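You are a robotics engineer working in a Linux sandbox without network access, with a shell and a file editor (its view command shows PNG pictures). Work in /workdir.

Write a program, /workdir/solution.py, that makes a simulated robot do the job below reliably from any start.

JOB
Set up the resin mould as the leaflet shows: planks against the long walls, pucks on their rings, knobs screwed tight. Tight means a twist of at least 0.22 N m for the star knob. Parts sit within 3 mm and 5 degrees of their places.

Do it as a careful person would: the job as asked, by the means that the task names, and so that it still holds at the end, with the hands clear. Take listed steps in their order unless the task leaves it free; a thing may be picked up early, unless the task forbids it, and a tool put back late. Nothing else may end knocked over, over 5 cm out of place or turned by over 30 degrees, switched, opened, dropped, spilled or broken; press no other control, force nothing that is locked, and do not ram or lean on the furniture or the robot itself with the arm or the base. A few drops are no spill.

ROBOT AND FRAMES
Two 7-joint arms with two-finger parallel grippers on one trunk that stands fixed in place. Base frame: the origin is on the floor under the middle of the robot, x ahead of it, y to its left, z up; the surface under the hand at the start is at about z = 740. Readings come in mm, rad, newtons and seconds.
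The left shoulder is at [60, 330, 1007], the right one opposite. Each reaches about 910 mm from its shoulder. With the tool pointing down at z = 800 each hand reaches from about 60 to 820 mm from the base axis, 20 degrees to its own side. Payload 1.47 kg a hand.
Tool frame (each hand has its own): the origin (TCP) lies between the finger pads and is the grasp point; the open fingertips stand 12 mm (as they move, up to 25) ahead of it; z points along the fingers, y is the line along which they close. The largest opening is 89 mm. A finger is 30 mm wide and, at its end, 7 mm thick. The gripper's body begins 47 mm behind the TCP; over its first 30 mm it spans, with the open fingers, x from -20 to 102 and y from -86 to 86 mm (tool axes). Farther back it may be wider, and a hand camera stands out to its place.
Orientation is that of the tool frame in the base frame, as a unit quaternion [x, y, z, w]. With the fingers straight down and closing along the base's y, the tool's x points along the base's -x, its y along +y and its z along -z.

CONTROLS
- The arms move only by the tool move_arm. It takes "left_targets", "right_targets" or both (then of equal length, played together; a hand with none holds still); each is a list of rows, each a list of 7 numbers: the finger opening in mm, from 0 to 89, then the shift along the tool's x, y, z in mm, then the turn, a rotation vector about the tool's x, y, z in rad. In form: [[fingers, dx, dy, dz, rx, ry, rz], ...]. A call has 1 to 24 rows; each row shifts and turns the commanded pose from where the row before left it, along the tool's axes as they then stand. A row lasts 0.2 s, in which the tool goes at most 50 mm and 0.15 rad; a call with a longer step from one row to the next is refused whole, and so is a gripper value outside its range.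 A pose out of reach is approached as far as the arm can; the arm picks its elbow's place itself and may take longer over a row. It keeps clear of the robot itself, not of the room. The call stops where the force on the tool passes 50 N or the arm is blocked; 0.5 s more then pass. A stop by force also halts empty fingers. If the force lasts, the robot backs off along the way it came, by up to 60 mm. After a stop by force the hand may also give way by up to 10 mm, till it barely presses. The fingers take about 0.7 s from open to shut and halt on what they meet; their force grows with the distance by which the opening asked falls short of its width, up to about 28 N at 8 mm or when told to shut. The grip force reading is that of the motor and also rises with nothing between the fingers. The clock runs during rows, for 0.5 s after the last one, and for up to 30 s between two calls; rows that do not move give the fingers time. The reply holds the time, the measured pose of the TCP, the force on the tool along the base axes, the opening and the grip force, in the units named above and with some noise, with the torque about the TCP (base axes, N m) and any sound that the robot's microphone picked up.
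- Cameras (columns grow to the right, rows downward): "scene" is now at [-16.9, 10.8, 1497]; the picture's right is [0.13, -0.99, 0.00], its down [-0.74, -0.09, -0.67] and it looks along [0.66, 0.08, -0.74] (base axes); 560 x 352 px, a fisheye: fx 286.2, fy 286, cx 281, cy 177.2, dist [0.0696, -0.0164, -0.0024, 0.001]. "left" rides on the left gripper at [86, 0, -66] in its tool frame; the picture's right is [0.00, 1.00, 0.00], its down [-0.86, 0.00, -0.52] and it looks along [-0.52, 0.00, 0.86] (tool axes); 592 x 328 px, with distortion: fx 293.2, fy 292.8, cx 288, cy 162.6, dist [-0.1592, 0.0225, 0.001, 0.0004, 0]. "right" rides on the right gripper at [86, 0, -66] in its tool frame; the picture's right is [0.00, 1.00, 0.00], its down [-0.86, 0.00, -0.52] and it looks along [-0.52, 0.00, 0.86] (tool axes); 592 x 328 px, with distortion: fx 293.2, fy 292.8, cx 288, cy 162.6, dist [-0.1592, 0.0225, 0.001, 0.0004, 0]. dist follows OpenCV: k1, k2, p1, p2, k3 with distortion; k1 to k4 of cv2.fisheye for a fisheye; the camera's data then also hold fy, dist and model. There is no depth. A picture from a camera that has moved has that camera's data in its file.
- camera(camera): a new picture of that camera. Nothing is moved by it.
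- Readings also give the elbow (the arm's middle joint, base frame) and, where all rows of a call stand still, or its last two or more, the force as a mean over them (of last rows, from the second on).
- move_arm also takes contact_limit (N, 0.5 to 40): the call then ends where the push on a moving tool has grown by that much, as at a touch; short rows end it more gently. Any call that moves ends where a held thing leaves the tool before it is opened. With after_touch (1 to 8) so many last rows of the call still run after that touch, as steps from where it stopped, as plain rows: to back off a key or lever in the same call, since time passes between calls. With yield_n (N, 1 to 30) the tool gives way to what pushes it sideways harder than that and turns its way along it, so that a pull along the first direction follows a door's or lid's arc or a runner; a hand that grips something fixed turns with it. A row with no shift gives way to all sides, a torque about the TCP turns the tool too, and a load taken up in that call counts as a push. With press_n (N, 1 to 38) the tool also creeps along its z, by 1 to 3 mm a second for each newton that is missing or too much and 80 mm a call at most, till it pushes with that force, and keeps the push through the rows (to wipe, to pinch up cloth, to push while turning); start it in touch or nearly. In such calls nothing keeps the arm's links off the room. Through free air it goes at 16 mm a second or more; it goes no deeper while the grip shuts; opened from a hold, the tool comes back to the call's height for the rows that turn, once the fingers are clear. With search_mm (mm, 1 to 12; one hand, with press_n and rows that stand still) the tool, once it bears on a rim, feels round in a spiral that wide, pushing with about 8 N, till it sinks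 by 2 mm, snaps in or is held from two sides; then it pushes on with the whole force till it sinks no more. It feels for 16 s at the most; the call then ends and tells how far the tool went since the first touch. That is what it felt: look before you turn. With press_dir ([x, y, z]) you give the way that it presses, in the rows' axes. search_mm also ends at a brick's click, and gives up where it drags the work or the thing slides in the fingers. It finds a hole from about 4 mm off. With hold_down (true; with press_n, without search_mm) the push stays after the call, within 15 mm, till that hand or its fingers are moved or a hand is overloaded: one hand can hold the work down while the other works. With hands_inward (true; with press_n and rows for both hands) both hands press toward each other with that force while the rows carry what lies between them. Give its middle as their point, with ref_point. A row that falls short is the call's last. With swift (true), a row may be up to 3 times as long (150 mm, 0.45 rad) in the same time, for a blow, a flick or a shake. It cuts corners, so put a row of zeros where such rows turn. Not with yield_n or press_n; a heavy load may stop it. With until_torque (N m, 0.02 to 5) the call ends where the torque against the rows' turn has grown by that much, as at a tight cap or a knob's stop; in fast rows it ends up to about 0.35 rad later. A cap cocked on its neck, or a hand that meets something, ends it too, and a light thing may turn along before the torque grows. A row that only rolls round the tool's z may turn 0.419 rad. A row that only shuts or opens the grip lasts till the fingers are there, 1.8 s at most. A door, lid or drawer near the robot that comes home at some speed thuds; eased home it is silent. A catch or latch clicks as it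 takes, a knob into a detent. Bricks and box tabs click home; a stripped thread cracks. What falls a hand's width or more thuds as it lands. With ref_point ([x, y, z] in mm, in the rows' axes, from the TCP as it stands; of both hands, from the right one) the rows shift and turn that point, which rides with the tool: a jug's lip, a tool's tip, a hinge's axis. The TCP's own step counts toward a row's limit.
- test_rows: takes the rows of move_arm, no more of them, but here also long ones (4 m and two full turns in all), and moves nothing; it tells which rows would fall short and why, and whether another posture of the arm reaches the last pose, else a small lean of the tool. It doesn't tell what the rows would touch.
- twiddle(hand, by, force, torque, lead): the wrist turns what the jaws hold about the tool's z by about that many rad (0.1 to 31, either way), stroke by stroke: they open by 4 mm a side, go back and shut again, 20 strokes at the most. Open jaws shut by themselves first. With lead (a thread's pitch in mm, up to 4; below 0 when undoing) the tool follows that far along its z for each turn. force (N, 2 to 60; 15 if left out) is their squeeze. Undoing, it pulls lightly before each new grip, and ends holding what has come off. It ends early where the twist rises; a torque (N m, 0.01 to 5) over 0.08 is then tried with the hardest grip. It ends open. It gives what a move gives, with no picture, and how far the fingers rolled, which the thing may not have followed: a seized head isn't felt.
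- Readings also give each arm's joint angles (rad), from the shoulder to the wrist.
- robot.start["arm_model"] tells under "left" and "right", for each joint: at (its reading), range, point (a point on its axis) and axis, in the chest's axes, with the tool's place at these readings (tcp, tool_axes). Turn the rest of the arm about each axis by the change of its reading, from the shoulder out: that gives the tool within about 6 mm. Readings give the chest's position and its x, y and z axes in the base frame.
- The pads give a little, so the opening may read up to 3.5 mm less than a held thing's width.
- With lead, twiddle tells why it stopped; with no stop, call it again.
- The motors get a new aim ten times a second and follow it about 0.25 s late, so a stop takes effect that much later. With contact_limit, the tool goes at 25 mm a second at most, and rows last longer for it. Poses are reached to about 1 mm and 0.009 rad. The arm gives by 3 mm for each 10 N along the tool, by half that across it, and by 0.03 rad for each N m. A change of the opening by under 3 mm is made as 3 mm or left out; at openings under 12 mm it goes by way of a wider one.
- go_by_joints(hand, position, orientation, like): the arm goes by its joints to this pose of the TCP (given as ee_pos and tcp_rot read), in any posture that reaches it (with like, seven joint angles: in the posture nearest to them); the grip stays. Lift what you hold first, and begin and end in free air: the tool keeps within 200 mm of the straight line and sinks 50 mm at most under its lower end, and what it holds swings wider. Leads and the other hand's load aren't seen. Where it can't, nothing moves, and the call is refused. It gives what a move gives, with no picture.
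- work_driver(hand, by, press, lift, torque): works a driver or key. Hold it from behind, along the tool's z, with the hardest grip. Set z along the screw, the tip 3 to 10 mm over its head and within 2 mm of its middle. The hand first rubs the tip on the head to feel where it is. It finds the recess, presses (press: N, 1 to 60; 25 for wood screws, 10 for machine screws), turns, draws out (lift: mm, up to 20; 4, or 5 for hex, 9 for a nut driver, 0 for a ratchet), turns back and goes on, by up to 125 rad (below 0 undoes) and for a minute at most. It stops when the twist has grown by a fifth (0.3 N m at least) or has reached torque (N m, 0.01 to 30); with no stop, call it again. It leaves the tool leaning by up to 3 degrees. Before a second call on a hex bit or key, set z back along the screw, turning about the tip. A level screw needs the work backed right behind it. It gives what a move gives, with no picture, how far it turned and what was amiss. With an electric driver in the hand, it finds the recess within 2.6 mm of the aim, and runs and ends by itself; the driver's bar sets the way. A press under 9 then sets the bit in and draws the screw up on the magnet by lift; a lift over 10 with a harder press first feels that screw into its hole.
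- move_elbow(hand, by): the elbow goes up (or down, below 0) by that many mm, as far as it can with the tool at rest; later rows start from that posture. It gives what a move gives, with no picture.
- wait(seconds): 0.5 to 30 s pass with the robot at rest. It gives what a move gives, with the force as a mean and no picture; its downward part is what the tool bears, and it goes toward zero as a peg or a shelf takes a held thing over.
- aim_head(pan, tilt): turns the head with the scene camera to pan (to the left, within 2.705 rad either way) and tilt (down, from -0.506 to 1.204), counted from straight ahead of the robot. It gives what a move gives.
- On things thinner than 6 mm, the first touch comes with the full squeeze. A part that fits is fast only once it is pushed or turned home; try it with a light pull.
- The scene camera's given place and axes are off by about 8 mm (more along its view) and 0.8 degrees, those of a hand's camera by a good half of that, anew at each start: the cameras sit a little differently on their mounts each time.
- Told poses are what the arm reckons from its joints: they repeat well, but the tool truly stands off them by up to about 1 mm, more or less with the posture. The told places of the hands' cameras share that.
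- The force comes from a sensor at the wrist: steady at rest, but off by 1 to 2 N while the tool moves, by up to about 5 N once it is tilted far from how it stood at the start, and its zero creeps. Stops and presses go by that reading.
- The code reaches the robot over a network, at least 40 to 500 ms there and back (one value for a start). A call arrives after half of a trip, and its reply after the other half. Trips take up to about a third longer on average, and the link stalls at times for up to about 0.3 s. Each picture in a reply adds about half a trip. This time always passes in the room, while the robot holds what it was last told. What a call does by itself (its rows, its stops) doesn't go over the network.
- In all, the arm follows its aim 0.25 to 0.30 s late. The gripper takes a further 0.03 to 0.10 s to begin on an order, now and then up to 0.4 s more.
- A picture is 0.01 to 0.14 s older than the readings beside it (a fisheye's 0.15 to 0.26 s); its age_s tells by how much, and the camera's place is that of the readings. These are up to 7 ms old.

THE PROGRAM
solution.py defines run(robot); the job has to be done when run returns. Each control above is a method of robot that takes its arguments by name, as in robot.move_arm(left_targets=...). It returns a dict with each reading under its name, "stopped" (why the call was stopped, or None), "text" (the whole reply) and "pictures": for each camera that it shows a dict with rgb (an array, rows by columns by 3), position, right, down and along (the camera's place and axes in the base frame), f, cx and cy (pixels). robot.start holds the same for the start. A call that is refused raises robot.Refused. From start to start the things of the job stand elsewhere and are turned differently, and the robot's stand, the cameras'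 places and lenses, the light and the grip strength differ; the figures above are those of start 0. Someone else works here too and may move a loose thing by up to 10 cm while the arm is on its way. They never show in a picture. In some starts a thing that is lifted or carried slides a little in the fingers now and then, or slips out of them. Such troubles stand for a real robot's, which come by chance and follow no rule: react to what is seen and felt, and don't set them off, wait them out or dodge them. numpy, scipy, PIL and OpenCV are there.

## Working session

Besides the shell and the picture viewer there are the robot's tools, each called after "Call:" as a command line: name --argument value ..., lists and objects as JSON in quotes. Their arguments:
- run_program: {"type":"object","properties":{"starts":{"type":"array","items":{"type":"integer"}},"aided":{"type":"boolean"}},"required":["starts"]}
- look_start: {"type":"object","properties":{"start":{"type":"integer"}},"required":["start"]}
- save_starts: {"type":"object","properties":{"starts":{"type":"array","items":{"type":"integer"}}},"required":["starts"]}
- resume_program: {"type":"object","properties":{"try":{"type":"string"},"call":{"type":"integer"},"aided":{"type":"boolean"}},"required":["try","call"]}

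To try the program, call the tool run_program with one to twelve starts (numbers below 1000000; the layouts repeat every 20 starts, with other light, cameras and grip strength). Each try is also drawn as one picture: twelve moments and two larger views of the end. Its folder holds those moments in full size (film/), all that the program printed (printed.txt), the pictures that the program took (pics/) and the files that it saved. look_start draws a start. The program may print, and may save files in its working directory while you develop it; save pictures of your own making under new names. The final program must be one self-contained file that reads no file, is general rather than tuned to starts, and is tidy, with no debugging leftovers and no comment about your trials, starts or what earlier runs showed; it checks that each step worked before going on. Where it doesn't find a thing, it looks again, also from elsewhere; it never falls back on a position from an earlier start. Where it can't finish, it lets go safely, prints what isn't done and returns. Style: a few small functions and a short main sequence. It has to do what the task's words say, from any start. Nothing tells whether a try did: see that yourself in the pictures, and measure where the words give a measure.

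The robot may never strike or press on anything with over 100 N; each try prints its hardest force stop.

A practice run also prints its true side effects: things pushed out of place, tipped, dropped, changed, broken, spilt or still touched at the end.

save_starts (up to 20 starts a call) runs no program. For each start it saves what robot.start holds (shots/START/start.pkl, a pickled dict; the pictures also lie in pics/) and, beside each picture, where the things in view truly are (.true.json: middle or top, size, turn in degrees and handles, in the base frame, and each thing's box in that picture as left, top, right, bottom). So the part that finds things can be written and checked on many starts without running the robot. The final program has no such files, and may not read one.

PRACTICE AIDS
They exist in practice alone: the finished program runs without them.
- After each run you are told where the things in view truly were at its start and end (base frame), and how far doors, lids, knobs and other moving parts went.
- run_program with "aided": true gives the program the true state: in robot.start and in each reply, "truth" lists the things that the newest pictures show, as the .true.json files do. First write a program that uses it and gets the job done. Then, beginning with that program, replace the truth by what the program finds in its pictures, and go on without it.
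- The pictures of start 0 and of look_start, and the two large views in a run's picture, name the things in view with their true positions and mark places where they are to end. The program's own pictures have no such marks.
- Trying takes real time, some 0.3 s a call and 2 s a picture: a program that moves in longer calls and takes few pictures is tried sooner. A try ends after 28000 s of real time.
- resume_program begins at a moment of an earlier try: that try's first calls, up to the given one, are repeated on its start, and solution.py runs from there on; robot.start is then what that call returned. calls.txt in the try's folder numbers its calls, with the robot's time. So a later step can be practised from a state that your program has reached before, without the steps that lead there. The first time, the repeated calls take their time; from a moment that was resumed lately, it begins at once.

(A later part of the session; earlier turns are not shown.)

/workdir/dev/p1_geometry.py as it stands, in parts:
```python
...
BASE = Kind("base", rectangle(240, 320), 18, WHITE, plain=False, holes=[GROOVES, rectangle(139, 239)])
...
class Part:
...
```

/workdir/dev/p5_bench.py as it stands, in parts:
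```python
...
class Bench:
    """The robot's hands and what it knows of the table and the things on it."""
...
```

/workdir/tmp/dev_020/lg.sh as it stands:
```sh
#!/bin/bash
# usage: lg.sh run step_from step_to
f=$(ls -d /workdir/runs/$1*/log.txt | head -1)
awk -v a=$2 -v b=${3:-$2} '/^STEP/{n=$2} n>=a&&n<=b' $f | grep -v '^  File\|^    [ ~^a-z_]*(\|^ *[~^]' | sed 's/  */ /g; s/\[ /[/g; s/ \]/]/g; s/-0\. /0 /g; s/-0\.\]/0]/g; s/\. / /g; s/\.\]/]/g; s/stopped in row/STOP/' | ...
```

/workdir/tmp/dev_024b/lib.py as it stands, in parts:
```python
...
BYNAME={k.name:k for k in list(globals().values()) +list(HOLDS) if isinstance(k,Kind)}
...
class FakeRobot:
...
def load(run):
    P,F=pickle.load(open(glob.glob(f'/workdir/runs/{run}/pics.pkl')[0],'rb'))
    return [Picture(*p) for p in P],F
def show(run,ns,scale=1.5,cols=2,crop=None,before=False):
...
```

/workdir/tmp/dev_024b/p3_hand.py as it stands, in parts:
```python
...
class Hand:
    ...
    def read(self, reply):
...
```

```bash
cd /workdir; cat dev/p5*.py dev/p6*.py
```

```text
# ---------------------------------------------------------------- the bench

STOCK = {LONG_WALL: 2, SHORT_WALL: 2, PALE_PLANK: 1, DARK_PLANK: 1, BAR: 2, LEAFLET: 1, BOW_TIE: 1, PUCK: 4, KNOB: 4}


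class Bench:
    """The robot's hands and what it knows of the table and the things on it."""

    def __init__(self, robot):
        self.robot, self.hands = robot, [Hand(robot, side) for side in ("left", "right")]
        self.table = self.base = self.scene = None
        self.head_shift = np.eye(4)
        self.loose = []         # things that are not fitted
        self.phantoms = []      # what looked like a part from afar and wasn't there at a close look
        self.misses = 0         # how many grasps in a row have failed

    def other(self, hand):
        return self.hands[hand is self.hands[0]]

    def obstacles(self, but=None):
        base = replace(self.base, fitted=[part for part in self.base.fitted if part is not but])
        return boxes_of(part for part in [base] + self.loose if part is not but)

    def travel(self, hand, pose, load=()):
        """Takes a hand from one raised pose to another, in reach and off the leaflet. Tells whether it arrived."""
        leaflet, boxes = boxes_of(p for p in self.loose if p.kind is LEAFLET), np.array([*hand_boxes(89), *load])

        def route(back):
            stops = [frame(*back * unit((hand.shoulder - end[:3, 3])[:2]), abs(back) / 5) @ end
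                     for end in (hand.pose, pose) if back]
            return [p for leg in zip([hand.pose] + stops, stops + [pose]) for p in hand.path(*leg)]

        def margin(poses):
            room = min(gap(p @ boxes, leaflet) for p in poses) if leaflet else np.inf
            return min(room - 15, *map(hand.slack, poses), 0)

        if hand.follow(max(map(route, (0, 60, 120, 180, -80, -160)), key=margin)):
            raise Trouble(f"the {hand.side} hand was stopped on its way")
        if norm(hand.pose[:3, 3] - pose[:3, 3]) > 6:
            hand.move(pose)
        return norm(hand.pose[:3, 3] - pose[:3, 3]) < 15

    def park(self, hand):
        rest = frame(340, 520 * hand.sign, 1000, 35 * hand.sign)
        if norm(hand.pose[:3, 3] - rest[:3, 3]) > 20:
            self.travel(hand, rest)
        hand.straighten(rest)

    def overview(self):
        """Takes a picture of the whole table, with both hands out of the way."""
        for hand in self.hands:
            self.park(hand)
        self.robot.wait(seconds=0.5)
        data = self.robot.camera(camera="scene")["pictures"]["scene"]
        self.scene = Picture(data, camera_pose(data) @ self.head_shift)

    def find_base(self):
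        """The pose of the empty base in the overview."""
        for base in Finder([self.scene], self.table).find(BASE, 1):
            pose = align([self.scene], base, ON_TABLE)[0]
            return pose @ frame(yaw=0 if pose[0, 0] > 0 else 180)
        raise Trouble("the base is not in sight")

    def fit_base(self, picture, shift, spreads):
        """The base with its parts, fitted to a picture from a shifted pose, with the share of its edges found."""
        base = replace(self.base, pose=self.base.pose @ shift)
        for spread in spreads:
            base.pose, base.score, _ = align([picture], base, ON_TABLE * spread, boxes_of([base] + self.loose))
        return base

    def track_base(self, picture, shifts=(0,)):
        """Follows the base to where a picture clearly shows it, and tells whether it does."""
        base = self.fit_base(picture, frame(), [0.4])
        if base.score < 0.7 or len(shifts) > 1:
            fits = [self.fit_base(picture, frame(x, y), [2, 0.5]) for x, y in product(shifts, shifts)]
            base = max([replace(base, score=base.score + 0.12)] + fits, key=lambda fit: fit.score)
        seen = base.score > 0.7 or base.score + colour_fit([picture], base, boxes_of(self.loose)) > 1
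        self.base.pose = base.pose if seen else self.base.pose
        return seen

    def survey(self):
        """Finds the loose things anew in the overview, but for the walls, whose tops only their history tells."""
        self.loose = [part for part in self.loose if part.is_raised() or part.upright in WALLS]
        known, boxes = [self.base] + self.loose + self.phantoms, boxes_of(self.hands + self.loose)
        finder = Finder([self.scene], self.table, known, boxes)
        for kind, count in STOCK.items():
            self.loose += finder.find(kind, count - sum(part.upright is kind for part in self.loose + self.base.fitted))

    def spot(self, pictures, area, part):
        """The best fit of a part in an area: near its place or not, upright or fallen, flat or on other things."""
        others = [other for other in self.loose + self.base.members()[1:] if other is not part]
        alike = [other for other in others if other.kind.colour == part.kind.colour]
        boxes, best = self.obstacles(but=part), Part(part.kind, part.pose, score=0)

        def guesses():
            yield from product([part], (False, True) if part.is_raised() else (False,))
            for level, kind in product(range(0, 75, 15), filter(None, (part.upright, FALLEN.get(part.upright)))):
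                finder = Finder(pictures, area, alike if level else others, boxes, TABLE + level)
                yield from product(finder.find(kind, 1), [level > 0])

        for guess, aslant in guesses():
            fit = refine(pictures, guess, boxes, aslant)
            fit.score -= 0.07 * (fit.kind is not part.upright) + 0.1 * aslant
            apart = all(norm((fit.pose - other.pose)[:3, 3]) > 12 for other in alike)
            if apart and fit.score > best.score and fit.pose[2, 3] > TABLE - 3:
                best = fit
            if best.score > (0.72 if aslant else 0.8):
                break
        return best if best.score > 0.55 else None

    def is_bare(self, part):
        """Whether the overview shows nothing but the table at a part's place."""
        x, y = part.kind.half + 10
        pixels = self.scene.project(apply(part.pose, np.mgrid[-x:x:5, -y:y:5, 0:1].reshape(3, -1).T))
        return (~ndimage.map_coordinates(self.scene.green, pixels.T[::-1], order=0)).sum() < 12

    def resting_places(self, part, in_base=True):
        """Free places for a part on the base's floor and on the table, the roomiest and nearest first."""
        kind, obstacles, rated = part.kind, self.obstacles(but=part), []
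        for x, yaw in product((-25, 25), (90, -90)) if in_base and part.upright in WALLS else ():
            pose = self.base.pose @ frame(x, 0, BASE.height, yaw)
            if gap(Part(kind, raised(pose, 13)).boxes(), obstacles) > 12:
                rated.append((0, pose))
        for x, y, yaw in product(range(-260, 100, 60), range(-480, 481, 60), range(0, kind.turn, 45)):
            place = Part(kind, self.base.pose @ frame(x, y, 0, yaw))
            room = min(gap(place.boxes(), obstacles), place.lies_within(self.table) - 18)
            if room > 12:
                distance = norm(place.pose[:2, 3] - (350, self.base.pose[1, 3]))
                rated.append((distance + 6 * max(0, 50 - room) + 600 * (not self.is_bare(place)), place.pose))
        return [pose for _, pose in sorted(rated, key=lambda entry: entry[0])]

    def view(self, hand, point, heading, tilt=0.0, distance=260.0):
        """A picture of a point, from as near to the wanted place as the arm reaches."""
        pose = frame(yaw=hand.bearing(frame(*point)) + heading, pitch=-tilt)
        pose[:3, 3] = point - apply(pose, apply(hand.mount, (0, 0, distance)))
        while hand.slack(pose) < 20 and norm(pose[:2, 3] - hand.shoulder[:2]) > 450:
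            pose[:2, 3] -= 10 * unit(pose[:2, 3] - hand.shoulder[:2])
        self.travel(hand, pose)
        return hand.look()

    def calibrate(self, hand):
        """Finds how the hand's camera sits on its mount, and where exactly the base is."""
        views = (-135, 0, 0), (-50, 60, 0), (-50, -60, 0), (0, 0, 30), (60, -50, 0), (140, 50, 0)
        pictures = [self.view(hand, apply(self.base.pose, (-20, y, 18)), heading, tilt) for heading, y, tilt in views]
        self.park(hand)
        for guess in MOUNT_GUESSES:
            share, pose, mount = fit_mount(pictures, self.base, hand.given_mount @ guess)
            if share > 0.85:
                self.base.pose, hand.mount = pose, mount
                return
        raise Trouble(f"the {hand.side} camera's pictures of the base don't agree")

    def calibrate_head(self):
        """Finds how the head's camera sits on its mount, from the base as the hands' cameras have measured it."""
        self.overview()
        scene, fits = self.scene, []
        rough = self.base.pose @ inv(self.find_base()) @ scene.pose
        for guess in MOUNT_GUESSES:
            scene.pose = rough @ guess
            _, share, shift = align([scene], self.base, np.zeros(6), mount=MOUNT * (1, 1, 3, 1, 1, 1))
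            scene.pose = scene.pose @ shift
            fits.append((share + colour_fit([scene], self.base, []), scene.pose))
        scene.pose = max(fits, key=lambda fit: fit[0])[1]
        self.head_shift, self.table = inv(camera_pose(scene.data)) @ scene.pose, table_outline(scene)

    def get_ready(self):
        """Finds the table and the base, and calibrates all three cameras on the base."""
        self.robot.aim_head(pan=0.0, tilt=0.93)
        self.overview()
        self.table = table_outline(self.scene)
        self.base = Part(BASE, self.find_base())
        self.survey()
        for hand in self.hands:
            self.calibrate(hand)
        self.calibrate_head()
        self.loose = []
        self.survey()


# ---------------------------------------------------------------- taking a part

HELD, SLID = np.array([0.8, 0.4, 0.3, 0.3, 0.2, 0.3]), np.array([1.5, 0.5, 3.5, 0.4, 2, 0.5])


def identify(bench, pictures, part, area):
    """Finds a part again in an area, and tells whether it is there. A wall's top falls away from where it stood."""
    found = bench.spot(pictures, area, part)
    if found:
        top = part.pose[:2, 1] if part.kind in LYING else (found.pose - part.pose)[:2, 3]
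        backward = found.kind in LYING and found.pose[:2, 1] @ top < 0
        part.kind, part.pose = found.kind, found.pose @ frame(yaw=180 * backward)
    return found is not None


def search(bench, part):
    """Looks for a part from high up on two sides: at its place, then over the mould and all over the table."""
    bench.phantoms.clear()
    places = [(x, y * side) for x, y in ((330, 150), (450, 450), (720, 400)) for side in (1, -1)]
    for x, y in [part.pose[:2, 3], bench.base.pose[:2, 3]] + places:
        hand = bench.hands[int(y < 0)]
        bench.park(bench.other(hand))
        pictures = [bench.view(hand, (x, y, TABLE), heading, distance=330) for heading in (-90, 90)]
        area = cv2.intersectConvexConvex(np.float32(rectangle(400, 400) + (x, y)), bench.table)[1]
        if area is not None and identify(bench, pictures, part, area[:, 0]):
            return
    bench.loose.remove(part)
    raise Trouble(f"no {part.kind.name} is in sight")


def look_at(bench, hand, part, above):
    """Measures a part and its neighbours from two places; a long part is also seen from over one of its ends."""
    ends = [frame(*shift * unit(above[:3, 0] * (1, 1, 0))) @ above for shift in (-130, 75)]
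    sides = [frame(*shift * unit(above[:3, 1] * (1, 1, 0))) @ above for shift in (-50, 50)]
    pictures = []
    for pose in max(ends if part.kind.half[0] > 100 else sides, key=hand.slack), above:
        bench.travel(hand, pose)
        pictures.append(hand.look())
    unsure = []
    for other in bench.loose:
        if other is not part and other.kind is not LEAFLET and gap(other.boxes(), part.boxes()) < 40:
            fit = refine(pictures, other, bench.obstacles(but=other))
            if fit.score > 0.6 and other.kind not in LYING:
                other.pose = fit.pose
            elif other.upright in WALLS:
                unsure.append(other)
    if not identify(bench, pictures, part, part.area(60)):
        bench.loose.remove(part)
        bench.phantoms.append(part)
        raise Trouble(f"the {part.kind.name} is not where it was seen")
    for wall in unsure:
        identify(bench, pictures, wall, wall.area(60))
    bench.loose = [other for other in bench.loose if other is part or not part.clashes_with(other)]


def choose_way(bench, part, goals):
    """Plans the next thing to do with a part: take it to a goal, set it right or nearer, or drag it clear."""
    hands, obstacles = bench.hands, bench.obstacles(but=part)
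    if part.kind in LYING:
        goals = HANDOVERS
    elif part.kind in ROLLS:
        goals = [(i / 20, place @ ROLLS[part.kind]) for i, place in enumerate(bench.resting_places(part)[:48])]
    way = plan_lift(hands, part, obstacles)
    if not way or bench.misses > 1:
        way = plan_drag(hands, part, obstacles, bench.base.area() if part.is_raised() else bench.table) or way
    if way and way.opening:
        way = plan(hands, part, goals, obstacles) or plan_with_rest(hands, part, goals, obstacles,
                                                                    bench.resting_places(part))
    if not way:
        raise Trouble(f"no way to take the {part.kind.name} to its place")
    return way


def approach(bench, part, goals):
    """Closes in on a part, looking at it until the plan holds."""
    way = choose_way(bench, part, goals)
    for _ in range(4):
        hand, expected = way.hand, part.pose
        bench.park(bench.other(hand))
        hand.grip = way.opening
        look_at(bench, hand, part, hover(way.start, way.grasp))
        way = choose_way(bench, part, goals)
        if way.hand is hand and norm((part.pose - expected)[:2, 3]) < 25:
            hand.grip = way.opening
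            if bench.travel(hand, hover(way.start, way.grasp)):
                return way
            bench.park(hand)
    raise Trouble(f"the hand doesn't get over the {part.kind.name}")


def drag(bench, way):
    """Presses the closed fingertips onto a part and draws it along."""
    hand, tips = way.hand, way.start @ way.grasp
    hand.set_fingers(0)
    hand.move(raised(tips, 35), step=20)
    hand.move(raised(tips, -3), step=2.5, contact_limit=3)
    hand.press([hand.pose] * 6)
    hand.press(hand.path(hand.pose, way.goal @ inv(way.start) @ hand.pose, step=8))
    hand.move(hover(way.goal, way.grasp), step=20)
    way.part.pose, bench.misses = way.goal @ inv(way.start) @ way.part.pose, 0


def close_on(way):
    """Goes the last bit to a part with care and grasps it."""
    hand, kind = way.hand, way.part.kind
    if hand.move(way.start @ way.grasp, step=5, contact_limit=4):
        raise Trouble(f"the fingers met something on their way to the {kind.name}")
    hand.set_fingers(0)
    if not -5 < hand.opening - width(kind) < 2.5:
        raise Trouble(f"the fingers missed the {kind.name}")
    x, _, z, _, pitch, _ = numbers(inv(way.start @ way.grasp) @ hand.pose)
    way.grasp, hand.way = way.grasp @ frame(x, 0, z, pitch=pitch), way


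def pick_up(bench, way):
    hand, part = way.hand, way.part
    hand.move(raised(way.start, part.kind.height + 11) @ way.grasp)
    bench.misses += 1
    close_on(way)
    bench.misses = 0
    if part.is_raised() and hand.move(raised(hand.pose, 10), step=2.5, contact_limit=8) and hand.opening > 5:
        hand.way = None
        raise Trouble(f"the {part.kind.name} is stuck")
    if hand.move(hover(way.start, way.grasp), step=20) or hand.opening < 5:
        raise Trouble(f"the {part.kind.name} slipped out")


def measure_grasp(way):
    """Looks how a part sits in the fingers: as it was grasped, unless the picture shows that it has slid down."""
    picture, part = way.hand.look(), way.part
    held = picture.hand @ inv(way.grasp)
    pose, share, _ = align([picture], Part(part.kind, held), HELD)
    slid_pose, slid_share, _ = align([picture], Part(part.kind, raised(held, -4)), SLID)
    if way.hand.opening < 5 or max(share, slid_share) < (0.3 if part.kind is KNOB else 0.5):
        raise Trouble(f"the {part.kind.name} is not in the fingers as it should be")
    part.pose = slid_pose if slid_share > share + 0.17 and slid_pose[2, 3] < held[2, 3] + 2 else pose
    way.grasp = inv(part.pose) @ picture.hand
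    return picture


def carry(bench, way, pose):
    bench.travel(way.hand, pose, Part(way.part.kind, inv(way.grasp)).boxes())


def let_go(way):
    way.hand.way, way.part.pose = None, way.goal
    way.hand.set_fingers(way.hand.opening + 6.5)
    way.hand.move(hover(way.goal, way.grasp), step=20)


def set_down(bench, way):
    carry(bench, way, hover(way.goal, way.grasp))
    way.hand.move(raised(way.goal, 20) @ way.grasp, step=20)
    way.hand.move(raised(way.goal, -4) @ way.grasp, step=2.5, contact_limit=2.5)
    let_go(way)


def put_aside(bench, way):
    """Sets a held part down where it came from, or else on a free place on the table."""
    part, obstacles = way.part, bench.obstacles(but=way.part)
    home = frame(*numbers(way.start)[:2], TABLE, numbers(way.start)[3])
    free = way.start[2, 3] < TABLE + 5 and gap(Part(part.kind, home).boxes(), obstacles) > 5
    for place in ([home] if free else []) + bench.resting_places(part, in_base=False):
        cost, way.goal = best_turn(way.hand, part.kind.turn, place, way.grasp, width(part.kind) + 7, obstacles)
        if cost < 14:
            return set_down(bench, way)
    raise Trouble(f"no place is free for the {part.kind.name}")


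def roll_upright(bench, way):
    """Sets a tipped knob or puck down with the hand tilted so far that it stands."""
    set_down(bench, way)
    way.part.kind, way.part.pose = way.part.upright, way.goal @ inv(ROLLS[way.part.kind])


def stand_up(bench, way):
    """Hands a lying wall over to the other hand, which sets it down upright."""
    giver, taker, part = way.hand, bench.other(way.hand), way.part
    carry(bench, way, way.goal @ way.grasp)
    measure_grasp(way)
    ahead = frame(yaw=90 + 90 * giver.sign)
    pose = part.pose @ frame(z=6, roll=-90) @ frame(z=-21) @ ahead
    second = Plan(0, taker, Part(part.upright, pose), frame((ahead @ way.grasp)[0, 3] + 90, 0, 38), 34, pose, pose)
    taker.grip = second.opening
    bench.travel(taker, pose @ frame(z=150) @ second.grasp)
    taker.move(pose @ frame(z=40) @ second.grasp, step=20)
    close_on(second)
    opening = width(part.kind) + 12
    part.kind, second.part, giver.way = part.upright, part, None
    giver.set_fingers(opening)
    giver.move(giver.pose @ frame(z=120), step=20)
    bench.park(giver)
    put_aside(bench, second)
```

```bash
cd /workdir; cat dev/p7*.py dev/p8*.py dev/p9*.py
```

```text
# ---------------------------------------------------------------- fitting a part

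# For each kind: how high over its seat the close fit begins, the slant at which its end under the camera goes in
# first, how far short of its place and how deep that end goes in, and how far it then pushes on.
FITS = {LONG_WALL: (6, 2, 2.5, 5, 0.8), SHORT_WALL: (42, 4, 1.8, 7, 1.2), PALE_PLANK: (36, 2, 4, 6, 1.0),
        DARK_PLANK: (36, 2, 4, 6, 1.0), BOW_TIE: (8, 5, 0.8, 4, 0), BAR: (26, 2, 0, 5, 0), KNOB: (12, 0, 0, 5, 0),
        PUCK: (0, 0, 0, 0, 0)}


def circling(middle, radius, count=16):
    """Poses that go round a pose in a widening circle and come back to it."""
    angles, radii = np.radians(np.arange(count) * 45), radius * np.linspace(0.5, 1, count)
    return [frame(r * np.cos(a), r * np.sin(a)) @ middle for r, a in zip(radii, angles)] + [middle]


def feel_in(hand, target, short):
    """Lowers a held part till it is little short of a pose, feeling round whenever it lands on a rim."""
    for radius in (1.3, 1.8, 2.5, None):
        stopped = hand.move(target, step=2.5, turn=0.6, contact_limit=2.5)
        height = hand.pose[2, 3] - target[2, 3]
        if not stopped or height < short:
            return True
        if radius:
            hand.follow(circling(frame(*target[:2, 3] - hand.pose[:2, 3], -1.2) @ hand.pose, radius))
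    return False


def press_home(hand, target):
    """Presses a held part down to its seat, feeling round if it stays high."""
    if hand.pose[2, 3] > target[2, 3] + 10:
        hand.move(raised(target, 8), step=4, contact_limit=8)
    for radius in (0, 1.3, 2.0, 2.6):
        hand.press(circling(hand.pose, radius, 16 if radius else 8))
        if hand.pose[2, 3] < target[2, 3] + 1:
            return
    if hand.pose[2, 3] > target[2, 3] + 4.5:
        raise Trouble("the part doesn't go home")


def centre_on(hand, target):
    """Shifts a part that rests on its seat sideways to a pose."""
    for _ in range(4):
        error = (target - hand.pose)[:2, 3]
        if norm(error) > 0.6:
            hand.move(frame(*error) @ hand.pose)


def fit_in(way):
    """Lowers a held part into its place, one end first."""
    kind = way.part.kind
    entry, slant, short, dip, push = FITS[kind]
    lead = way.goal @ frame(yaw=0 if way.grasp[0, 0] > 0 else 180) @ frame(kind.half[0])

    def at(x, z, pitch):
        return lead @ frame(x, 0, z, pitch=pitch) @ inv(lead) @ way.goal @ way.grasp

    hand = way.hand
    hand.move(at(-short, entry + 5, slant), step=20)
    if not feel_in(hand, at(-short, entry - dip, slant), max(dip - 3, 2.5)):
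        raise Trouble(f"the {kind.name} doesn't go in")
    if kind is PUCK:
        centre_on(hand, at(0, 0, 0))
    elif kind is not KNOB:
        hand.move(at(push, entry - dip, slant), step=1.5)
        feel_in(hand, at(push, entry - dip, 0), 1.2)
        hand.move(at(0, entry - dip, 0))
        press_home(hand, at(0, 0, 0))
    if kind is BOW_TIE:     # its ends push both planks back against their walls
        hand.follow([at(x, 0.5, 0) for x in (0, 1.3, 1.3, -1.3, -1.3, 0)])


def push_to_wall(bench, hand, start, goal):
    """Pushes a plank against its wall with the closed fingertips at the middle of its live edge."""
    heading = 0 if hand.pose[:2, 0] @ goal[:2, 0] > 0 else 180
    for tilt in TILTS:
        tips = frame(0, 33) @ fingertips(12.5, heading, tilt)
        if min(hand.slack(goal @ tips), hand.slack(hover(goal, tips))) > 12:
            break
    begin = goal @ frame(0, apply(inv(goal), start[:3, 3])[1] + 2.5)
    hand.grip = 0.0
    hand.move(hover(begin, tips))
    hand.move(raised(begin, 14) @ tips, step=20)
    if not feel_in(hand, begin @ tips, 3):
        raise Trouble("the fingers don't get in beside the plank")
    hand.move(goal @ frame(0, -1.3) @ tips, step=2.5)
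    hand.move(goal @ frame(0, 3) @ tips)
    hand.move(hover(goal @ frame(0, 3), tips), step=20)


def sits(bench, picture, part, place):
    """Whether a picture shows a part in its place."""
    part.pose = bench.base.pose @ place
    if not bench.track_base(picture):
        return False
    seated, obstacles = Part(part.kind, bench.base.pose @ place), bench.obstacles(but=part)
    if part.kind is KNOB:       # it turns freely on its stud
        seated.pose = seated.pose @ frame(yaw=numbers(inv(seated.pose) @ refine([picture], seated, obstacles).pose)[3])
    spread = np.array([1, 0.25, 3, 0.1, 1.5, 0.3] if part.kind in WALLS else [2, 2, 0.5, 1, 0.3, 0.3])
    part.pose, share, _ = align([picture], seated, spread, obstacles)
    error = numbers(inv(seated.pose) @ part.pose)
    height = error[2] + np.radians(abs(error[4])) * part.kind.half[0]
    seen = share > (0.35 if part.kind is KNOB else 0.45)
    return seen and norm(error[:2]) < 2.4 and abs(error[3]) < 4 and height < 4.8


def check(bench, hand, part, place):
    """Makes sure by sight that a part sits in its place. A wall is seen from the side, to tell its height."""
    if part.kind in WALLS:
        bench.travel(hand, frame(*-115 * unit(bench.base.pose[:2, :2] @ place[:2, 3]), 25) @ hand.pose)
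    for _ in range(3):
        if sits(bench, hand.look(), part, place):
            bench.loose.remove(part)
            turn = numbers(inv(bench.base.pose @ place) @ part.pose)[3] if part.kind is KNOB else 0
            bench.base.fitted.append(Part(part.kind, place @ frame(yaw=turn)))
            return
        bench.travel(hand, frame(*40 * unit(hand.shoulder - hand.pose[:3, 3])) @ hand.pose)
    raise Trouble(f"the {part.kind.name} doesn't sit in its place")


def right_wall(bench, wall):
    """Looks whether a long wall has been left leaning outward, and draws its top back in if so."""
    hand, obstacles = bench.hands[int(bench.base.pose[1, 3] < 0)], bench.obstacles(but=wall)
    for _ in range(3):
        bench.park(bench.other(hand))
        picture = bench.view(hand, (bench.base.pose @ wall.pose)[:3, 3], 90 * hand.sign, distance=280)
        if not bench.track_base(picture):
            raise Trouble("the base is not where it was")
        seated = Part(LONG_WALL, bench.base.pose @ wall.pose)
        pose = align([picture], seated, np.array([0.5, 0.5, 0.3, 0.1, 0.1, 5]), obstacles)[0]
        top = apply(pose - seated.pose, (0, 0, LONG_WALL.height)) * (1, 1, 0)
        if norm(top) < 3.5:
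            return
        way = plan_pull(bench.hands, Part(LONG_WALL, frame(*top) @ seated.pose), frame(*-1.2 * top), obstacles)
        if way:
            hand = way.hand
            bench.park(bench.other(hand))
            bench.travel(hand, hover(way.start, way.grasp))
            drag(bench, way)
    raise Trouble("a long wall leans outward")


# ---------------------------------------------------------------- screwing

PITCH = 1.25
RUN_DOWN = 5.5 * 360        # the turn that leaves a knob just clear of its bar
TIGHT = 0.35                # N m
KNOB_OPENING = 46.0


def free_arc(hand, axis, grasp, obstacles):
    """Between which turns about a knob's axis the hand can hold it."""
    def free(yaw):
        at = axis @ frame(yaw=yaw) @ grasp
        return hand.slack(at) > 6 and abs(hand.twist(at)) < 140 and gap(at @ hand_boxes(KNOB_OPENING), obstacles) > 2

    ends = [next((yaw for yaw in range(0, 240, 5) if not free(side * yaw)), 240) - 5 for side in (-1, 1)]
    return -ends[0], ends[1]


def swing(hand, axis, start, angle, step, lead=0.0, **options):
    """Turns the hand about an axis, on from a pose. Gives the angle that it went and whether it was stopped."""
    start, turns = inv(axis) @ start, np.linspace(0, angle, int(abs(angle) / step) + 2)[1:]
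    poses = [axis @ frame(z=lead * turn / 360, yaw=turn) @ start for turn in turns]
    stopped = hand.follow(poses, swift=step > 8, **options)
    return angle / 2 + wrap(numbers(inv(axis) @ hand.pose @ inv(start))[3] - angle / 2), stopped


def twist_on(hand, axis):
    """The torque with which a knob resists being turned clockwise."""
    return hand.torque[2] + np.cross((hand.pose[:3, 3] - axis[:3, 3]) / 1000, hand.force)[2]


def stroke(hand, axis, angle, step):
    """Grips a knob and turns it clockwise. Gives the angle that it went and whether it is tight."""
    zero = twist_on(hand, axis)
    hand.set_fingers(0)
    if not -5 < hand.opening - width(KNOB) < 6:
        raise Trouble("the fingers missed the star knob")
    turned, stopped = swing(hand, axis, hand.pose, -angle, step, PITCH, until_torque=0.2)
    for _ in range(15 if stopped else 0):
        turned += swing(hand, axis, hand.pose, -1.2, 2)[0]
        if twist_on(hand, axis) - zero > TIGHT:
            break
    tight = twist_on(hand, axis) - zero > TIGHT
    hand.set_fingers(KNOB_OPENING)
    return -turned, tight


def screw(way, angle, step, obstacles):
    """Turns the knob between the open fingers stroke by stroke, by an angle or till it is tight, which it tells."""
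    hand, axis = way.hand, way.goal
    arcs = [(free_arc(hand, axis, grasp, obstacles), grasp) for _, grasp in grasps(KNOB)]
    (low, high), way.grasp = max(arcs, key=lambda arc: arc[0][1] - arc[0][0])
    if high - low < 65:
        raise Trouble("the hand has no room to turn the star knob")
    yaw, tight = 0.0, False
    hand.move(axis @ way.grasp, step=5)
    while angle > 3 and not tight:
        start = yaw + 60 * ((min(high, max(low + angle, yaw) + 59) - yaw) // 60)
        swing(hand, axis, way.goal @ way.grasp, start - yaw, 22)
        turned, tight = stroke(hand, axis, min(start - low, angle), step)
        yaw, angle = start - turned, angle - max(turned, 10)
        way.goal = axis @ frame(yaw=yaw)
    return tight


def run_down(bench, way):
    """Screws a knob that the hand has set on its stud down to just over the bar."""
    hand = way.hand
    hand.move(raised(way.goal, 2) @ way.grasp, step=2, contact_limit=3)
    hand.way = None
    hand.set_fingers(KNOB_OPENING)
    screw(way, RUN_DOWN, 20, bench.obstacles(but=way.part))


def tighten(bench, knob):
    """Gives a knob on its stud two thirds of a turn at most, and tells whether it is tight."""
    base, obstacles = bench.base.pose, bench.obstacles(but=knob)
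    way = plan(bench.hands, Part(KNOB, base @ knob.pose), [(0, base @ knob.pose)], obstacles)
    if not way:
        raise Trouble("a star knob is out of reach")
    hand = way.hand
    bench.park(bench.other(hand))
    hand.grip = KNOB_OPENING
    bench.travel(hand, hover(way.goal, way.grasp))
    if not bench.track_base(hand.look()):
        raise Trouble("the base is not where it was")
    way.goal = bench.base.pose @ inv(base) @ way.goal
    if hand.move(way.goal @ way.grasp, step=5, contact_limit=4):
        raise Trouble("the fingers met something on their way to the star knob")
    tight = screw(way, 240, 2.5, obstacles)
    knob.pose = inv(bench.base.pose) @ way.goal
    hand.move(hover(way.goal, way.grasp), step=20)
    return tight


# ---------------------------------------------------------------- the job

TRIES = 12
FINGER_ROOM = {DARK_PLANK: 24, PALE_PLANK: 18}      # between a plank and its wall as it goes in
STEPS = ([(LONG_WALL, frame(76, 0, 12, 90)), (LONG_WALL, frame(-76, 0, 12, -90)),
          (SHORT_WALL, frame(0, 126, 12)), (SHORT_WALL, frame(0, -126, 12)),
          (DARK_PLANK, frame(44, 0, 18, 90)), (PALE_PLANK, frame(-44, 0, 18, -90)), (BOW_TIE, frame(0, 0, 30))]
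         + [(PUCK, frame(x, y, 38)) for x in (50, -50) for y in (68, -68)]
         + [(BAR, frame(0, y, 55)) for y in (68, -68)] + [(KNOB, frame(x, y, 69)) for x, y in STUDS])


def goals_for(kind, pose):
    """The poses in which a part may be let go, with costs: a plank leaves room for a finger, a long wall may lean."""
    if kind in PLANKS:
        return [(0, pose @ frame(0, FINGER_ROOM[kind]))]
    if kind is LONG_WALL:
        return [(0, pose)] + [(0.75 * lean, leaned(pose, -lean, 3)) for lean in (4, 8)]
    return [(0, pose @ frame(yaw=yaw)) for yaw in ((0, 20, 40) if kind is KNOB else (0,))]


def choose_part(bench, kind, goals):
    """The handiest part of a kind; one that lies astray in the mould comes first."""
    def effort(part):
        way = plan(bench.hands, part, goals, bench.obstacles(but=part))
        return not part.is_raised(), part.score < 0.55, way.cost if way else 1000 + norm(part.pose[:2, 3])

    bench.overview()
    bench.survey()
    if not any(part.upright is kind for part in bench.loose):
        bench.loose.append(Part(kind, frame(450, 0, TABLE)))
        search(bench, bench.loose[-1])
    return min((part for part in bench.loose if part.upright is kind), key=effort)


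def fetch(bench, kind, goals):
    """Takes up a part in a grasp that reaches a goal, after freeing it, setting it upright or nearer if need be."""
    part = choose_part(bench, kind, goals)
    for _ in range(6):
        way = approach(bench, part, goals)
        if not way.opening:
            drag(bench, way)
            continue
        pick_up(bench, way)
        if not way.final:
            set_down(bench, way)
        elif part.kind is not kind:
            (stand_up if kind in WALLS else roll_upright)(bench, way)
        else:
            return way
    raise Trouble(f"the {kind.name} can't be taken as its place needs it")


def do_step(bench, kind, place):
    way = fetch(bench, kind, goals_for(kind, bench.base.pose @ place))
    carry(bench, way, hover(way.goal, way.grasp))
    goal = inv(bench.base.pose) @ way.goal
    if not bench.track_base(measure_grasp(way)):
        raise Trouble("the base is not where it was")
    way.goal = bench.base.pose @ goal
    fit_in(way)
    if kind is KNOB:
        with suppress(Trouble):     # the check below tells if it is on its stud, and tightening makes up the turns
            run_down(bench, way)
        place = inv(bench.base.pose) @ way.goal
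    let_go(way)
    if kind in PLANKS:
        push_to_wall(bench, way.hand, way.goal, way.goal @ frame(0, -FINGER_ROOM[kind]))
    check(bench, way.hand, way.part, place)
    bench.phantoms.clear()


def tighten_all(bench):
    """Tightens the knobs in turn, so that the bars come down evenly."""
    loose = [part for part in bench.base.fitted if part.kind is KNOB]
    for _ in range(14):
        loose = [knob for knob in loose if not persist(bench, tighten, knob)]
    if loose:
        raise Trouble(f"{len(loose)} of the star knobs don't get tight")


def free_hands(bench):
    """Lifts both hands clear, sets down what they still hold, and gives the parts that they have lost."""
    lost = []
    for hand in sorted(bench.hands, key=lambda hand: bool(hand.way)):
        way, hand.way = hand.way, None
        if way and hand.opening < 5:
            lost.append(way.part)
            back = (way.start @ way.grasp - hand.pose)[:2, 3]       # the hand goes on a little before it stops
            x, y, _, yaw, _, _ = numbers(frame(*unit(back) * min(norm(back), 80)) @ hand.pose @ inv(way.grasp))
            way.part.pose, way = frame(x, y, TABLE + bench.base.covers((x, y)) * BASE.height, yaw), None
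        if not way and hand.opening > hand.grip + 3:
            hand.set_fingers(min(hand.opening + 7, 89))
        hand.way = way
        hand.move(raised(hand.pose, max(0, TABLE + CARRY + 40 - hand.pose[2, 3])), step=20)
        if way:
            put_aside(bench, way)
    return lost


def recover(bench):
    """Gets the hands free, and finds the base and any lost part again."""
    lost = free_hands(bench)
    bench.overview()
    if bench.base:
        bench.track_base(bench.scene, range(-80, 81, 40))
    for part in lost:
        search(bench, part)


def persist(bench, action, *arguments):
    """Tries a step till it works."""
    for attempt in range(TRIES):
        try:
            if attempt:
                recover(bench)
            return action(bench, *arguments)
        except (Trouble, bench.robot.Refused):
            if attempt == TRIES - 1:
                raise


def run(robot):
    bench = Bench(robot)
    try:
        persist(bench, Bench.get_ready)
        for kind, place in STEPS:
            persist(bench, do_step, kind, place)
        for wall in bench.base.fitted[:2]:
            persist(bench, right_wall, wall)
        tighten_all(bench)
    except (Trouble, robot.Refused) as trouble:
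        left = [kind.name for kind, _ in STEPS[len(bench.base.fitted) if bench.base else 0:]]
        print(f"Stopped: {trouble}. Not done: {', '.join(left + ['tightening the star knobs'])}.")
    with suppress(Trouble, robot.Refused):
        free_hands(bench)
        bench.overview()
```

```bash
cd /workdir; cat dev/dbg.py dev/xdrop.py dev/lib.py dev/sub.py dev/rep.sh dev/ev.py dev/lg.sh; ls; ls tmp | head -50; nproc
```

```text
# ---- development logging
import pickle, traceback
np.set_printoptions(suppress=True, precision=1, linewidth=200, floatmode='maxprec')
_log = open('log.txt', 'w'); _truth = []; _seen = []; _pics = []; _fits = []; _B = []; _calls = [0]
def log(*a):
    _log.write(' '.join(str(x) for x in a) + '\n'); _log.flush()
def _rel(p):
    return numbers(inv(_B[0].base.pose) @ p) if _B and _B[0].base else numbers(p)
_binit = Bench.__init__
def _bi(self, robot): _binit(self, robot); _B[:] = [self]
Bench.__init__ = _bi
_follow = Hand.follow
def _f(self, poses, **o):
    r = _follow(self, poses, **o); a, b = _rel(poses[-1]), _rel(self.pose); e = b - a; e[3] = wrap(e[3])
    log(' ', _calls[0], self.side[0], len(poses), a, 'err', e, 'F', self.force, 'T', (self.torque * 100).round(), 'w', self.opening, (r or '')[:25], self.joints if not o and norm(e[:3]) > 4 else '')
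    return r
Hand.follow = _f
_pinit = Picture.__init__
def _pi(self, data, pose, hand=None, opening=0.0):
    _pinit(self, data, pose, hand, opening); self.n = len(_pics); _pics.append([data, pose, hand, opening])
Picture.__init__ = _pi
_align = align
def align(pictures, part, spread, boxes=(), mount=np.zeros(6)):
    r = _align(pictures, part, spread, boxes, mount)
    if not _quiet: log('   align', pictures[-1].n, part.kind.name, numbers(inv(part.pose) @ r[0]), round(r[1], 2), numbers(r[2]) if mount.any() else '')
    _fits.append((pictures[-1].n, part.kind.name, part.pose, r[0], spread, list(boxes), r[1], [(p.kind.name, p.pose) for p in part.fitted]))
    return r
_choose = choose_way
def choose_way(bench, part, goals):
    w = _choose(bench, part, goals)
    log('  way', w.hand.side, 'cost %.1f' % w.cost, 'grasp', numbers(w.grasp), 'goal', _rel(w.goal), 'slack %.0f %.0f' % (w.hand.slack(w.start @ w.grasp), w.hand.slack(w.goal @ w.grasp)), w.opening, w.final)
    return w
_step = do_step
def do_step(bench, kind, place, *a):
    log('STEP', len(bench.base.fitted) + 1, kind.name, numbers(place)[:2], 'call', _calls[0], 'base', numbers(bench.base.pose)[[0, 1, 3]])
    _save(bench, len(bench.base.fitted) + 1)
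    return _step(bench, kind, place, *a)
_tighten = tighten
def _save(bench, key):
    _states[key] = (_calls[0], bench.table, bench.base.pose, bench.head_shift, [(h.given_mount, h.mount, h.grip, h.shoulder) for h in bench.hands],
        [(p.kind.name, p.pose) for p in bench.loose], [(p.kind.name, p.pose) for p in bench.base.fitted])
def tighten(bench, knob):
    n = max(list(_states) + [17]) + 1
    log('STEP', n, 'tighten', numbers(knob.pose)[[0, 1, 3]], 'call', _calls[0], 'base', numbers(bench.base.pose)[[0, 1, 3]]); _save(bench, n)
    return _tighten(bench, knob)
_tinit = Trouble.__init__
def _ti(self, *a): _tinit(self, *a); log('TROUBLE', a[0]); print(len(_B[0].base.fitted) + 1 if _B and _B[0].base else 0, a[0])
Trouble.__init__ = _ti
_refine = refine
def refine(pictures, part, boxes, aslant=False):
    global _quiet
    _quiet = True; r = _refine(pictures, part, boxes, aslant); _quiet = False
    log('   refine', pictures[-1].n, r.kind.name, _rel(r.pose)[:6 if aslant else 4], "moved", numbers(inv(part.pose) @ r.pose)[[0, 1, 3]], round(r.score, 2)); return r
_sits = sits
def sits(bench, picture, part, place):
    r = _sits(bench, picture, part, place); log('check', part.kind.name, numbers(inv(bench.base.pose @ place) @ part.pose), round(_fits[-1][6], 2)); return r
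_stroke = stroke
def stroke(hand, axis, angle, step):
    r = _stroke(hand, axis, angle, step); log('turned', round(r[0]), 'of', round(angle), r[1]); return r
_track = Bench.track_base
def _tb(self, picture, *a):
    global _quiet
    before = self.base.pose; _quiet = True; n = len(_fits); r = _track(self, picture, *a); _quiet = False
    log('   base', picture.n, numbers(inv(before) @ self.base.pose)[[0, 1, 3]], round(_fits[n][6], 2), round(max(f[6] for f in _fits[n:]), 2), r); del _fits[n + 1:]; return r
Bench.track_base = _tb
for _n in ('drag', 'stand_up', 'roll_upright', 'put_aside', 'recover', 'search', 'right_wall'):
    def _w(*a, _f=globals()[_n], _n=_n):
        log('DO', _n); return _f(*a)
    globals()[_n] = _w
_quiet = False
EXPERIMENT = None; _states = {}; _RESUME = None
def _restore(self, robot):
    n, table, base, shift, hands, loose, placed = _RESUME
    by = {k.name: k for k in list(HOLDS) + [LEAFLET]}
    self.phantoms = []; self.misses = 0; self.scene = None; self.robot, self.table, self.base, self.head_shift = robot, table, Part(BASE, base), shift
    self.loose, self.base.fitted = [[Part(by[k], p) for k, p in l] for l in (loose, placed)]
    self.hands = []; r = robot.wait(seconds=0.5); _calls[0] = n + 1
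    for side, (a, b, c, d) in zip(('left', 'right'), hands):
        h = Hand.__new__(Hand); h.robot, h.side, h.sign, h.given_mount, h.mount, h.grip, h.shoulder = robot, side, 1 if side == 'left' else -1, a, b, c, d
        h.way = None; h.read(r); self.hands.append(h)
    _B[:] = [self]; del STEPS[:len(placed)]
class _Proxy:
    def __init__(s, r): s._r = r; s.start = r.start; s.Refused = r.Refused; s.last = r.start
    def __getattr__(s, k):
        f = getattr(s._r, k)
        def g(**kw):
            _calls[0] += 1
            try: r = f(**kw)
            except s.Refused as e: log('TROUBLE refused', k, e); print('refused', e); raise
            if 'time_s' in r: s.last = r
            if 'sound' in r or 'heard' in r.get('text', ''): log('   SOUND', r.get('sound'), [l for l in r['text'].split('\n') if 'sound' in l or 'heard' in l])
            if k == 'camera' and r.get('truth') and _B and _B[0].base:
                _truth.append((len(_pics), r['truth']))
                for t in r['truth']:
                    if kw['camera'] == 'scene' and not any(u['name'] == t['name'] and norm(np.subtract(u['centre'], t['centre'])) < 4 and abs(u['tilt'] - t['tilt']) < 4 for u in _seen):
                        if _seen and len(_truth) > 1 and not any(u['name'] == t['name'] for u in _seen) + 0: pass
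                        log('TRUE', t['name'], t['centre'], t['yaw'], 'tilt', t['tilt'], 'rel', _rel(frame(*t['centre']))[:3].round()) if len(_truth) > 13 else 0
                        _seen.append(t)
            return r
        return g
_run = run
def run(robot):
    p = _Proxy(robot)
    if _RESUME: Bench.__init__ = _restore; Bench.get_ready = lambda s: None
    try:
        _run(p)
        if EXPERIMENT: EXPERIMENT(_B[0])
    except Exception as e:
        log(traceback.format_exc()); print('EXC', repr(e))
    finally:
        print('calls', _calls[0], 'time', p.last.get('time_s'))
        pickle.dump((_pics, _fits), open('pics.pkl', 'wb')); pickle.dump(_states, open('states.pkl', 'wb')); pickle.dump(_truth, open('truth.pkl', 'wb'))


# ---- staged drops (development only)
_rng = []; _dropped = set(); _carry = carry
def carry(bench, way, pose):
    n = len(bench.base.fitted) + 1
    if not _rng:
        _rng.append(np.random.default_rng(int(bench.base.pose[0, 3] * 1000) % 100000))
        first = _rng[0].choice([1, 5, 8, 12, 12, 14]); _rng.append({int(first)} | {k for k in range(first, 18) if _rng[0].random() < 0.45})
        log('PLAN', sorted(_rng[1]))
    if n in _rng[1] and n not in _dropped and way.final:
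        _dropped.add(n); hand = way.hand; poses = hand.path(hand.pose, pose)
        k = int(_rng[0].integers(1, len(poses) + 1)); rows = []
        for i, (before, after) in enumerate(zip([hand.pose] + poses, poses[:k + 1])):
            step = FLIP @ inv(before) @ after @ FLIP
            rows.append(np.r_[0 if i < k - 1 else hand.opening + 12, step[:3, 3], Rotation.from_matrix(step[:3, :3]).as_rotvec()].tolist())
        while rows:
            hand.read(bench.robot.move_arm(**{hand.side + '_targets': rows[:24]})); rows = rows[24:]
        hand.set_fingers(hand.opening + 4); hand.set_fingers(0)
        log('LOST', way.part.kind.name.replace(' ', '_'), *_rel(hand.pose)[:3].round())
        raise Trouble('staged drop of the ' + way.part.kind.name)
    return _carry(bench, way, pose)
def tighten_all(bench): pass
_right = right_wall
def right_wall(bench, wall):
    if id(wall) not in _dropped:
        _dropped.add(id(wall)); seated = Part(LONG_WALL, bench.base.pose @ wall.pose)
        way = plan_pull(bench.hands, seated, frame(*-9 * seated.pose[:3, 1]), bench.obstacles(but=wall))
        if way:
            bench.park(bench.other(way.hand)); bench.travel(way.hand, hover(way.start, way.grasp)); drag(bench, way)
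    _right(bench, wall)
TRIES = 7
import pickle,glob,time,sys
for f in sorted(glob.glob('/workdir/dev/p[0-9]_*.py')): exec(compile(open(f).read(),f,'exec'))
np.set_printoptions(suppress=True,precision=2,linewidth=200)
def draw(pic,parts,scale=2,boxes=(),col=(255,0,255)):
    im=cv2.resize(pic.data['rgb'],None,fx=scale,fy=scale,interpolation=cv2.INTER_CUBIC)
    for p in parts:
        P,_=visible_edges(pic,p,boxes)
        if len(P):
            for u in (pic.project(apply(p.pose,P))+.5)*scale-.5: im[int(round(u[1])),int(round(u[0]))]=col
    return im
def save(ims,cols=2,name='a'):
    ims=list(ims)
    h=max(i.shape[0] for i in ims); w=max(i.shape[1] for i in ims)
    ims=[np.pad(i,((0,h-i.shape[0]),(0,w-i.shape[1]),(0,0))) for i in ims]
    while len(ims)%cols: ims.append(ims[0]*0)
    cv2.imwrite(f'/workdir/tmp/{name}.png',np.vstack([np.hstack(ims[i:i+cols]) for i in range(0,len(ims),cols)])[...,::-1])
BYNAME={k.name:k for k in list(globals().values()) +list(HOLDS) if isinstance(k,Kind)}
def known_of(s):
    table,k=pickle.load(open(f'/workdir/tmp/known{s}.pkl','rb'))
    return table,[Part(BYNAME[n],p) for n,p in k]
class FakeRobot:
    def __init__(s,n=0): s.start=pickle.load(open(f'/workdir/shots/{n}/start.pkl','rb'))
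def load(run):
    P,F=pickle.load(open(glob.glob(f'/workdir/runs/{run}/pics.pkl')[0],'rb'))
    return [Picture(*p) for p in P],F
def show(run,ns,scale=1.5,cols=2,crop=None,before=False):
    P,F=load(run); ims=[]
    for n in ns:
        im=cv2.resize(P[n].data['rgb'],None,fx=scale,fy=scale,interpolation=cv2.INTER_CUBIC)
        for f in F:
            if f[0]==n:
                for pose,col in ([(f[2],(0,255,255))] if before else [])+[(f[3],(255,0,255) if BYNAME[f[1]] is BASE else (255,255,0))]:
                    p=Part(BYNAME[f[1]],pose,fitted=[Part(BYNAME[a],b) for a,b in (f[7] if len(f)>7 else [])]); Q,_=visible_edges(P[n],p,f[5])
                    if len(Q):
                        for u in (P[n].project(apply(p.pose,Q))+.5)*scale-.5: cv2.circle(im,(int(round(u[0])),int(round(u[1]))),0 if scale<2 else 1,col,-1)
        if crop: im=im[:,int(crop[0]*scale):int(crop[1]*scale)]
        ims.append(im)
    save(ims,cols)
def sub(f,*pairs):
    f='/workdir/dev/'+[n for n in __import__('os').listdir('/workdir/dev') if n.startswith(f) and n.endswith('.py')][0]
    s=open(f).read()
    for a,b in zip(pairs[::2],pairs[1::2]):
        assert a in s,(f,a); s=s.replace(a,b)
    open(f,'w').write(s)
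def between(f,a,b,new):
    f='/workdir/dev/'+[n for n in __import__('os').listdir('/workdir/dev') if n.startswith(f) and n.endswith('.py')][0]
    s=open(f).read(); i=s.index(a); j=s.index(b,i+1) if b else len(s)
    open(f,'w').write(s[:i]+new+s[j:])
#!/bin/bash
# compact report of runs
for d in /workdir/runs/$1*; do echo "== $(basename $d)"; python3 - $d <<'P'
import sys,re
out='';prev=None
for l in open(sys.argv[1]+'/log.txt'):
    w=l.replace('[',' ').replace(']',' ').split()
    if l.startswith('STEP'):
        if w[1]!=prev: out+=' |'+w[1]
        prev=w[1]
    elif l.startswith('check'):
        v=[float(x) for x in w[-7:]]; out+=' (%.1f %.1f %.1f s%.2f)'%(v[0],v[1],v[2],v[6]) if max(map(abs,v[:3]))>1.5 or v[6]<0.65 else ''
    elif l.startswith('TROUBLE'): out+='\n   T:'+l[8:60].strip(); show=3
    elif l.startswith('LOST'): out+=' LOST@%d,%d,%d'%tuple(float(x) for x in w[2:5])
    elif l.startswith('TRUE') and ('tilt 0' not in l or (locals().get('show',0)>0)): out+=' {'+re.sub(r'\.0|, ',lambda m:'' if m.group()=='.0' else ',',l[5:l.index('rel')]).strip()+'}'
    elif l.startswith('DO') : out+=' <'+w[1]+'>'
    elif l.startswith('  way') and l.strip().endswith('True') : show=0
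    elif 'SOUND' in l: out+=' '+l.split('heard')[-1].strip()[:25]
    elif l.startswith('   step'): last=w[2]
    elif l.startswith('turned') and w[4]!='False': out+=' tight@%s'%w[1]
    elif l.startswith('  way') and l.strip().endswith('False'): out+=' relay' if not out.endswith('relay') else ''
print(out)
P
done
import sys,glob,pickle,numpy as np
N={'long':[(76,0,33),(-76,0,33)],'short':[(0,126,33),(0,-126,33)],'dark':[(44,0,28)],'pale':[(-44,0,28)],'bow':[(0,0,38)],
'pressure':[(x,y,46.5) for x in(50,-50) for y in(68,-68)],'clamp':[(0,68,62),(0,-68,62)],'star':[(x,y,79.5) for x in(105,-105) for y in(68,-68)]}
def ev(L):
    L=[t for t in L if t['name'].split()[0] in N]
    c=np.mean([t['centre'][:2] for t in L if 'wall' in t['name']],0); a=np.radians(-6)
    for it in range(4):
        R=np.array([[np.cos(a),-np.sin(a)],[np.sin(a),np.cos(a)]]); A=[];B=[];out=[]
        for t in L:
            k=t['name'].split()[0]; p=(np.array(t['centre'][:2])-c)@R; q=min(N[k],key=lambda q:np.hypot(*(p-q[:2])))
            e=np.r_[p-q[:2],t['centre'][2]-740-q[2]]; out.append((k,q,e,t))
            if k in('long','short','star') and np.linalg.norm(e)<8: A+=[[1,0,-q[1]],[0,1,q[0]]];B+=list(e[:2])
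        d=np.linalg.lstsq(np.array(A,float),np.array(B),rcond=None)[0]; c=c+R@d[:2]; a+=d[2]
    return 'n=%d base %.0f,%.0f,%.1f '%(len(L),*c,np.degrees(a))+' '.join('%s%s:%s%s'%(k[:5],q[:2],np.round(e,1).tolist(),' tilt%d'%t['tilt'] if t['tilt']>1 else '') for k,q,e,t in out if np.linalg.norm(e)>1.5 or t['tilt']>1).replace(', ',',')
if __name__=='__main__':
  for f in sorted(glob.glob(f'/workdir/runs/{sys.argv[1]}*/truth.pkl')):
    T=pickle.load(open(f,'rb'))
    try: print(f.split('/')[3],ev(T[-1][1])[:400])
    except Exception as e: print(f,e)
#!/bin/bash
# usage: lg.sh run step_from step_to
f=$(ls -d /workdir/runs/$1/log.txt | head -1)
awk -v a=$2 -v b=${3:-$2} '/^STEP/{n=$2} n>=a&&n<=b' $f | grep -v '^  File\|^    [ ~^a-z_]*(\|^ *[~^]' | sed 's/  */ /g; s/\[ /[/g; s/ \]/]/g; s/-0\. /0 /g; s/-0\.\]/0]/g; s/\. / /g; s/\.\]/]/g; s/stopped in row/STOP/' | cut -c1-170
dev
pics
runs
shots
solution.py
start0
tmp
a.png
b.png
c.png
cal.pkl
col0.pkl
col1.pkl
dev_020
dev_024b
e.py
e1.py
e2.py
e3.py
e4.py
e5.py
e6.py
e7.py
keep.pkl
known15.pkl
known2.pkl
known3.pkl
known4.pkl
known6.pkl
lay.pkl
m0.png
m10.png
2
```

```bash
cd /workdir; cat > tmp/bb.py <<'E'
exec(open('dev/lib.py').read())
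run='025_start48'
P,F=load(run)
S=pickle.load(open(f'runs/{run}/states.pkl','rb'))
def bench_of(run,step):
    S=pickle.load(open(f'runs/{run}/states.pkl','rb'))
    n,table,base,shift,hands,loose,placed=S[step]
    b=Bench(FakeRobot(0)); b.table=table; b.base=Part(BASE,base); b.head_shift=shift
    b.loose,b.base.fitted=[[Part(BYNAME[k],p) for k,p in l] for l in (loose,placed)]
    return b
E
cat > tmp/t.py <<'E'
exec(open('tmp/bb.py').read())
print(sorted(S))
b=bench_of(run,13)
print([p.kind.name for p in b.loose],len(b.base.fitted))
show(run,[78,79],1.5,2)
E
python3 tmp/t.py; dev/lg.sh 025_start48 13 | head -60
```

```text
[1, 2, 3, 4, 5, 6, 7, 8, 9, 10, 11, 12]Traceback (most recent call last):
  File "/workdir/tmp/t.py", line 3, in <module>
    b=bench_of(run,13)
  File "<string>", line 7, in bench_of
KeyError: 13
```

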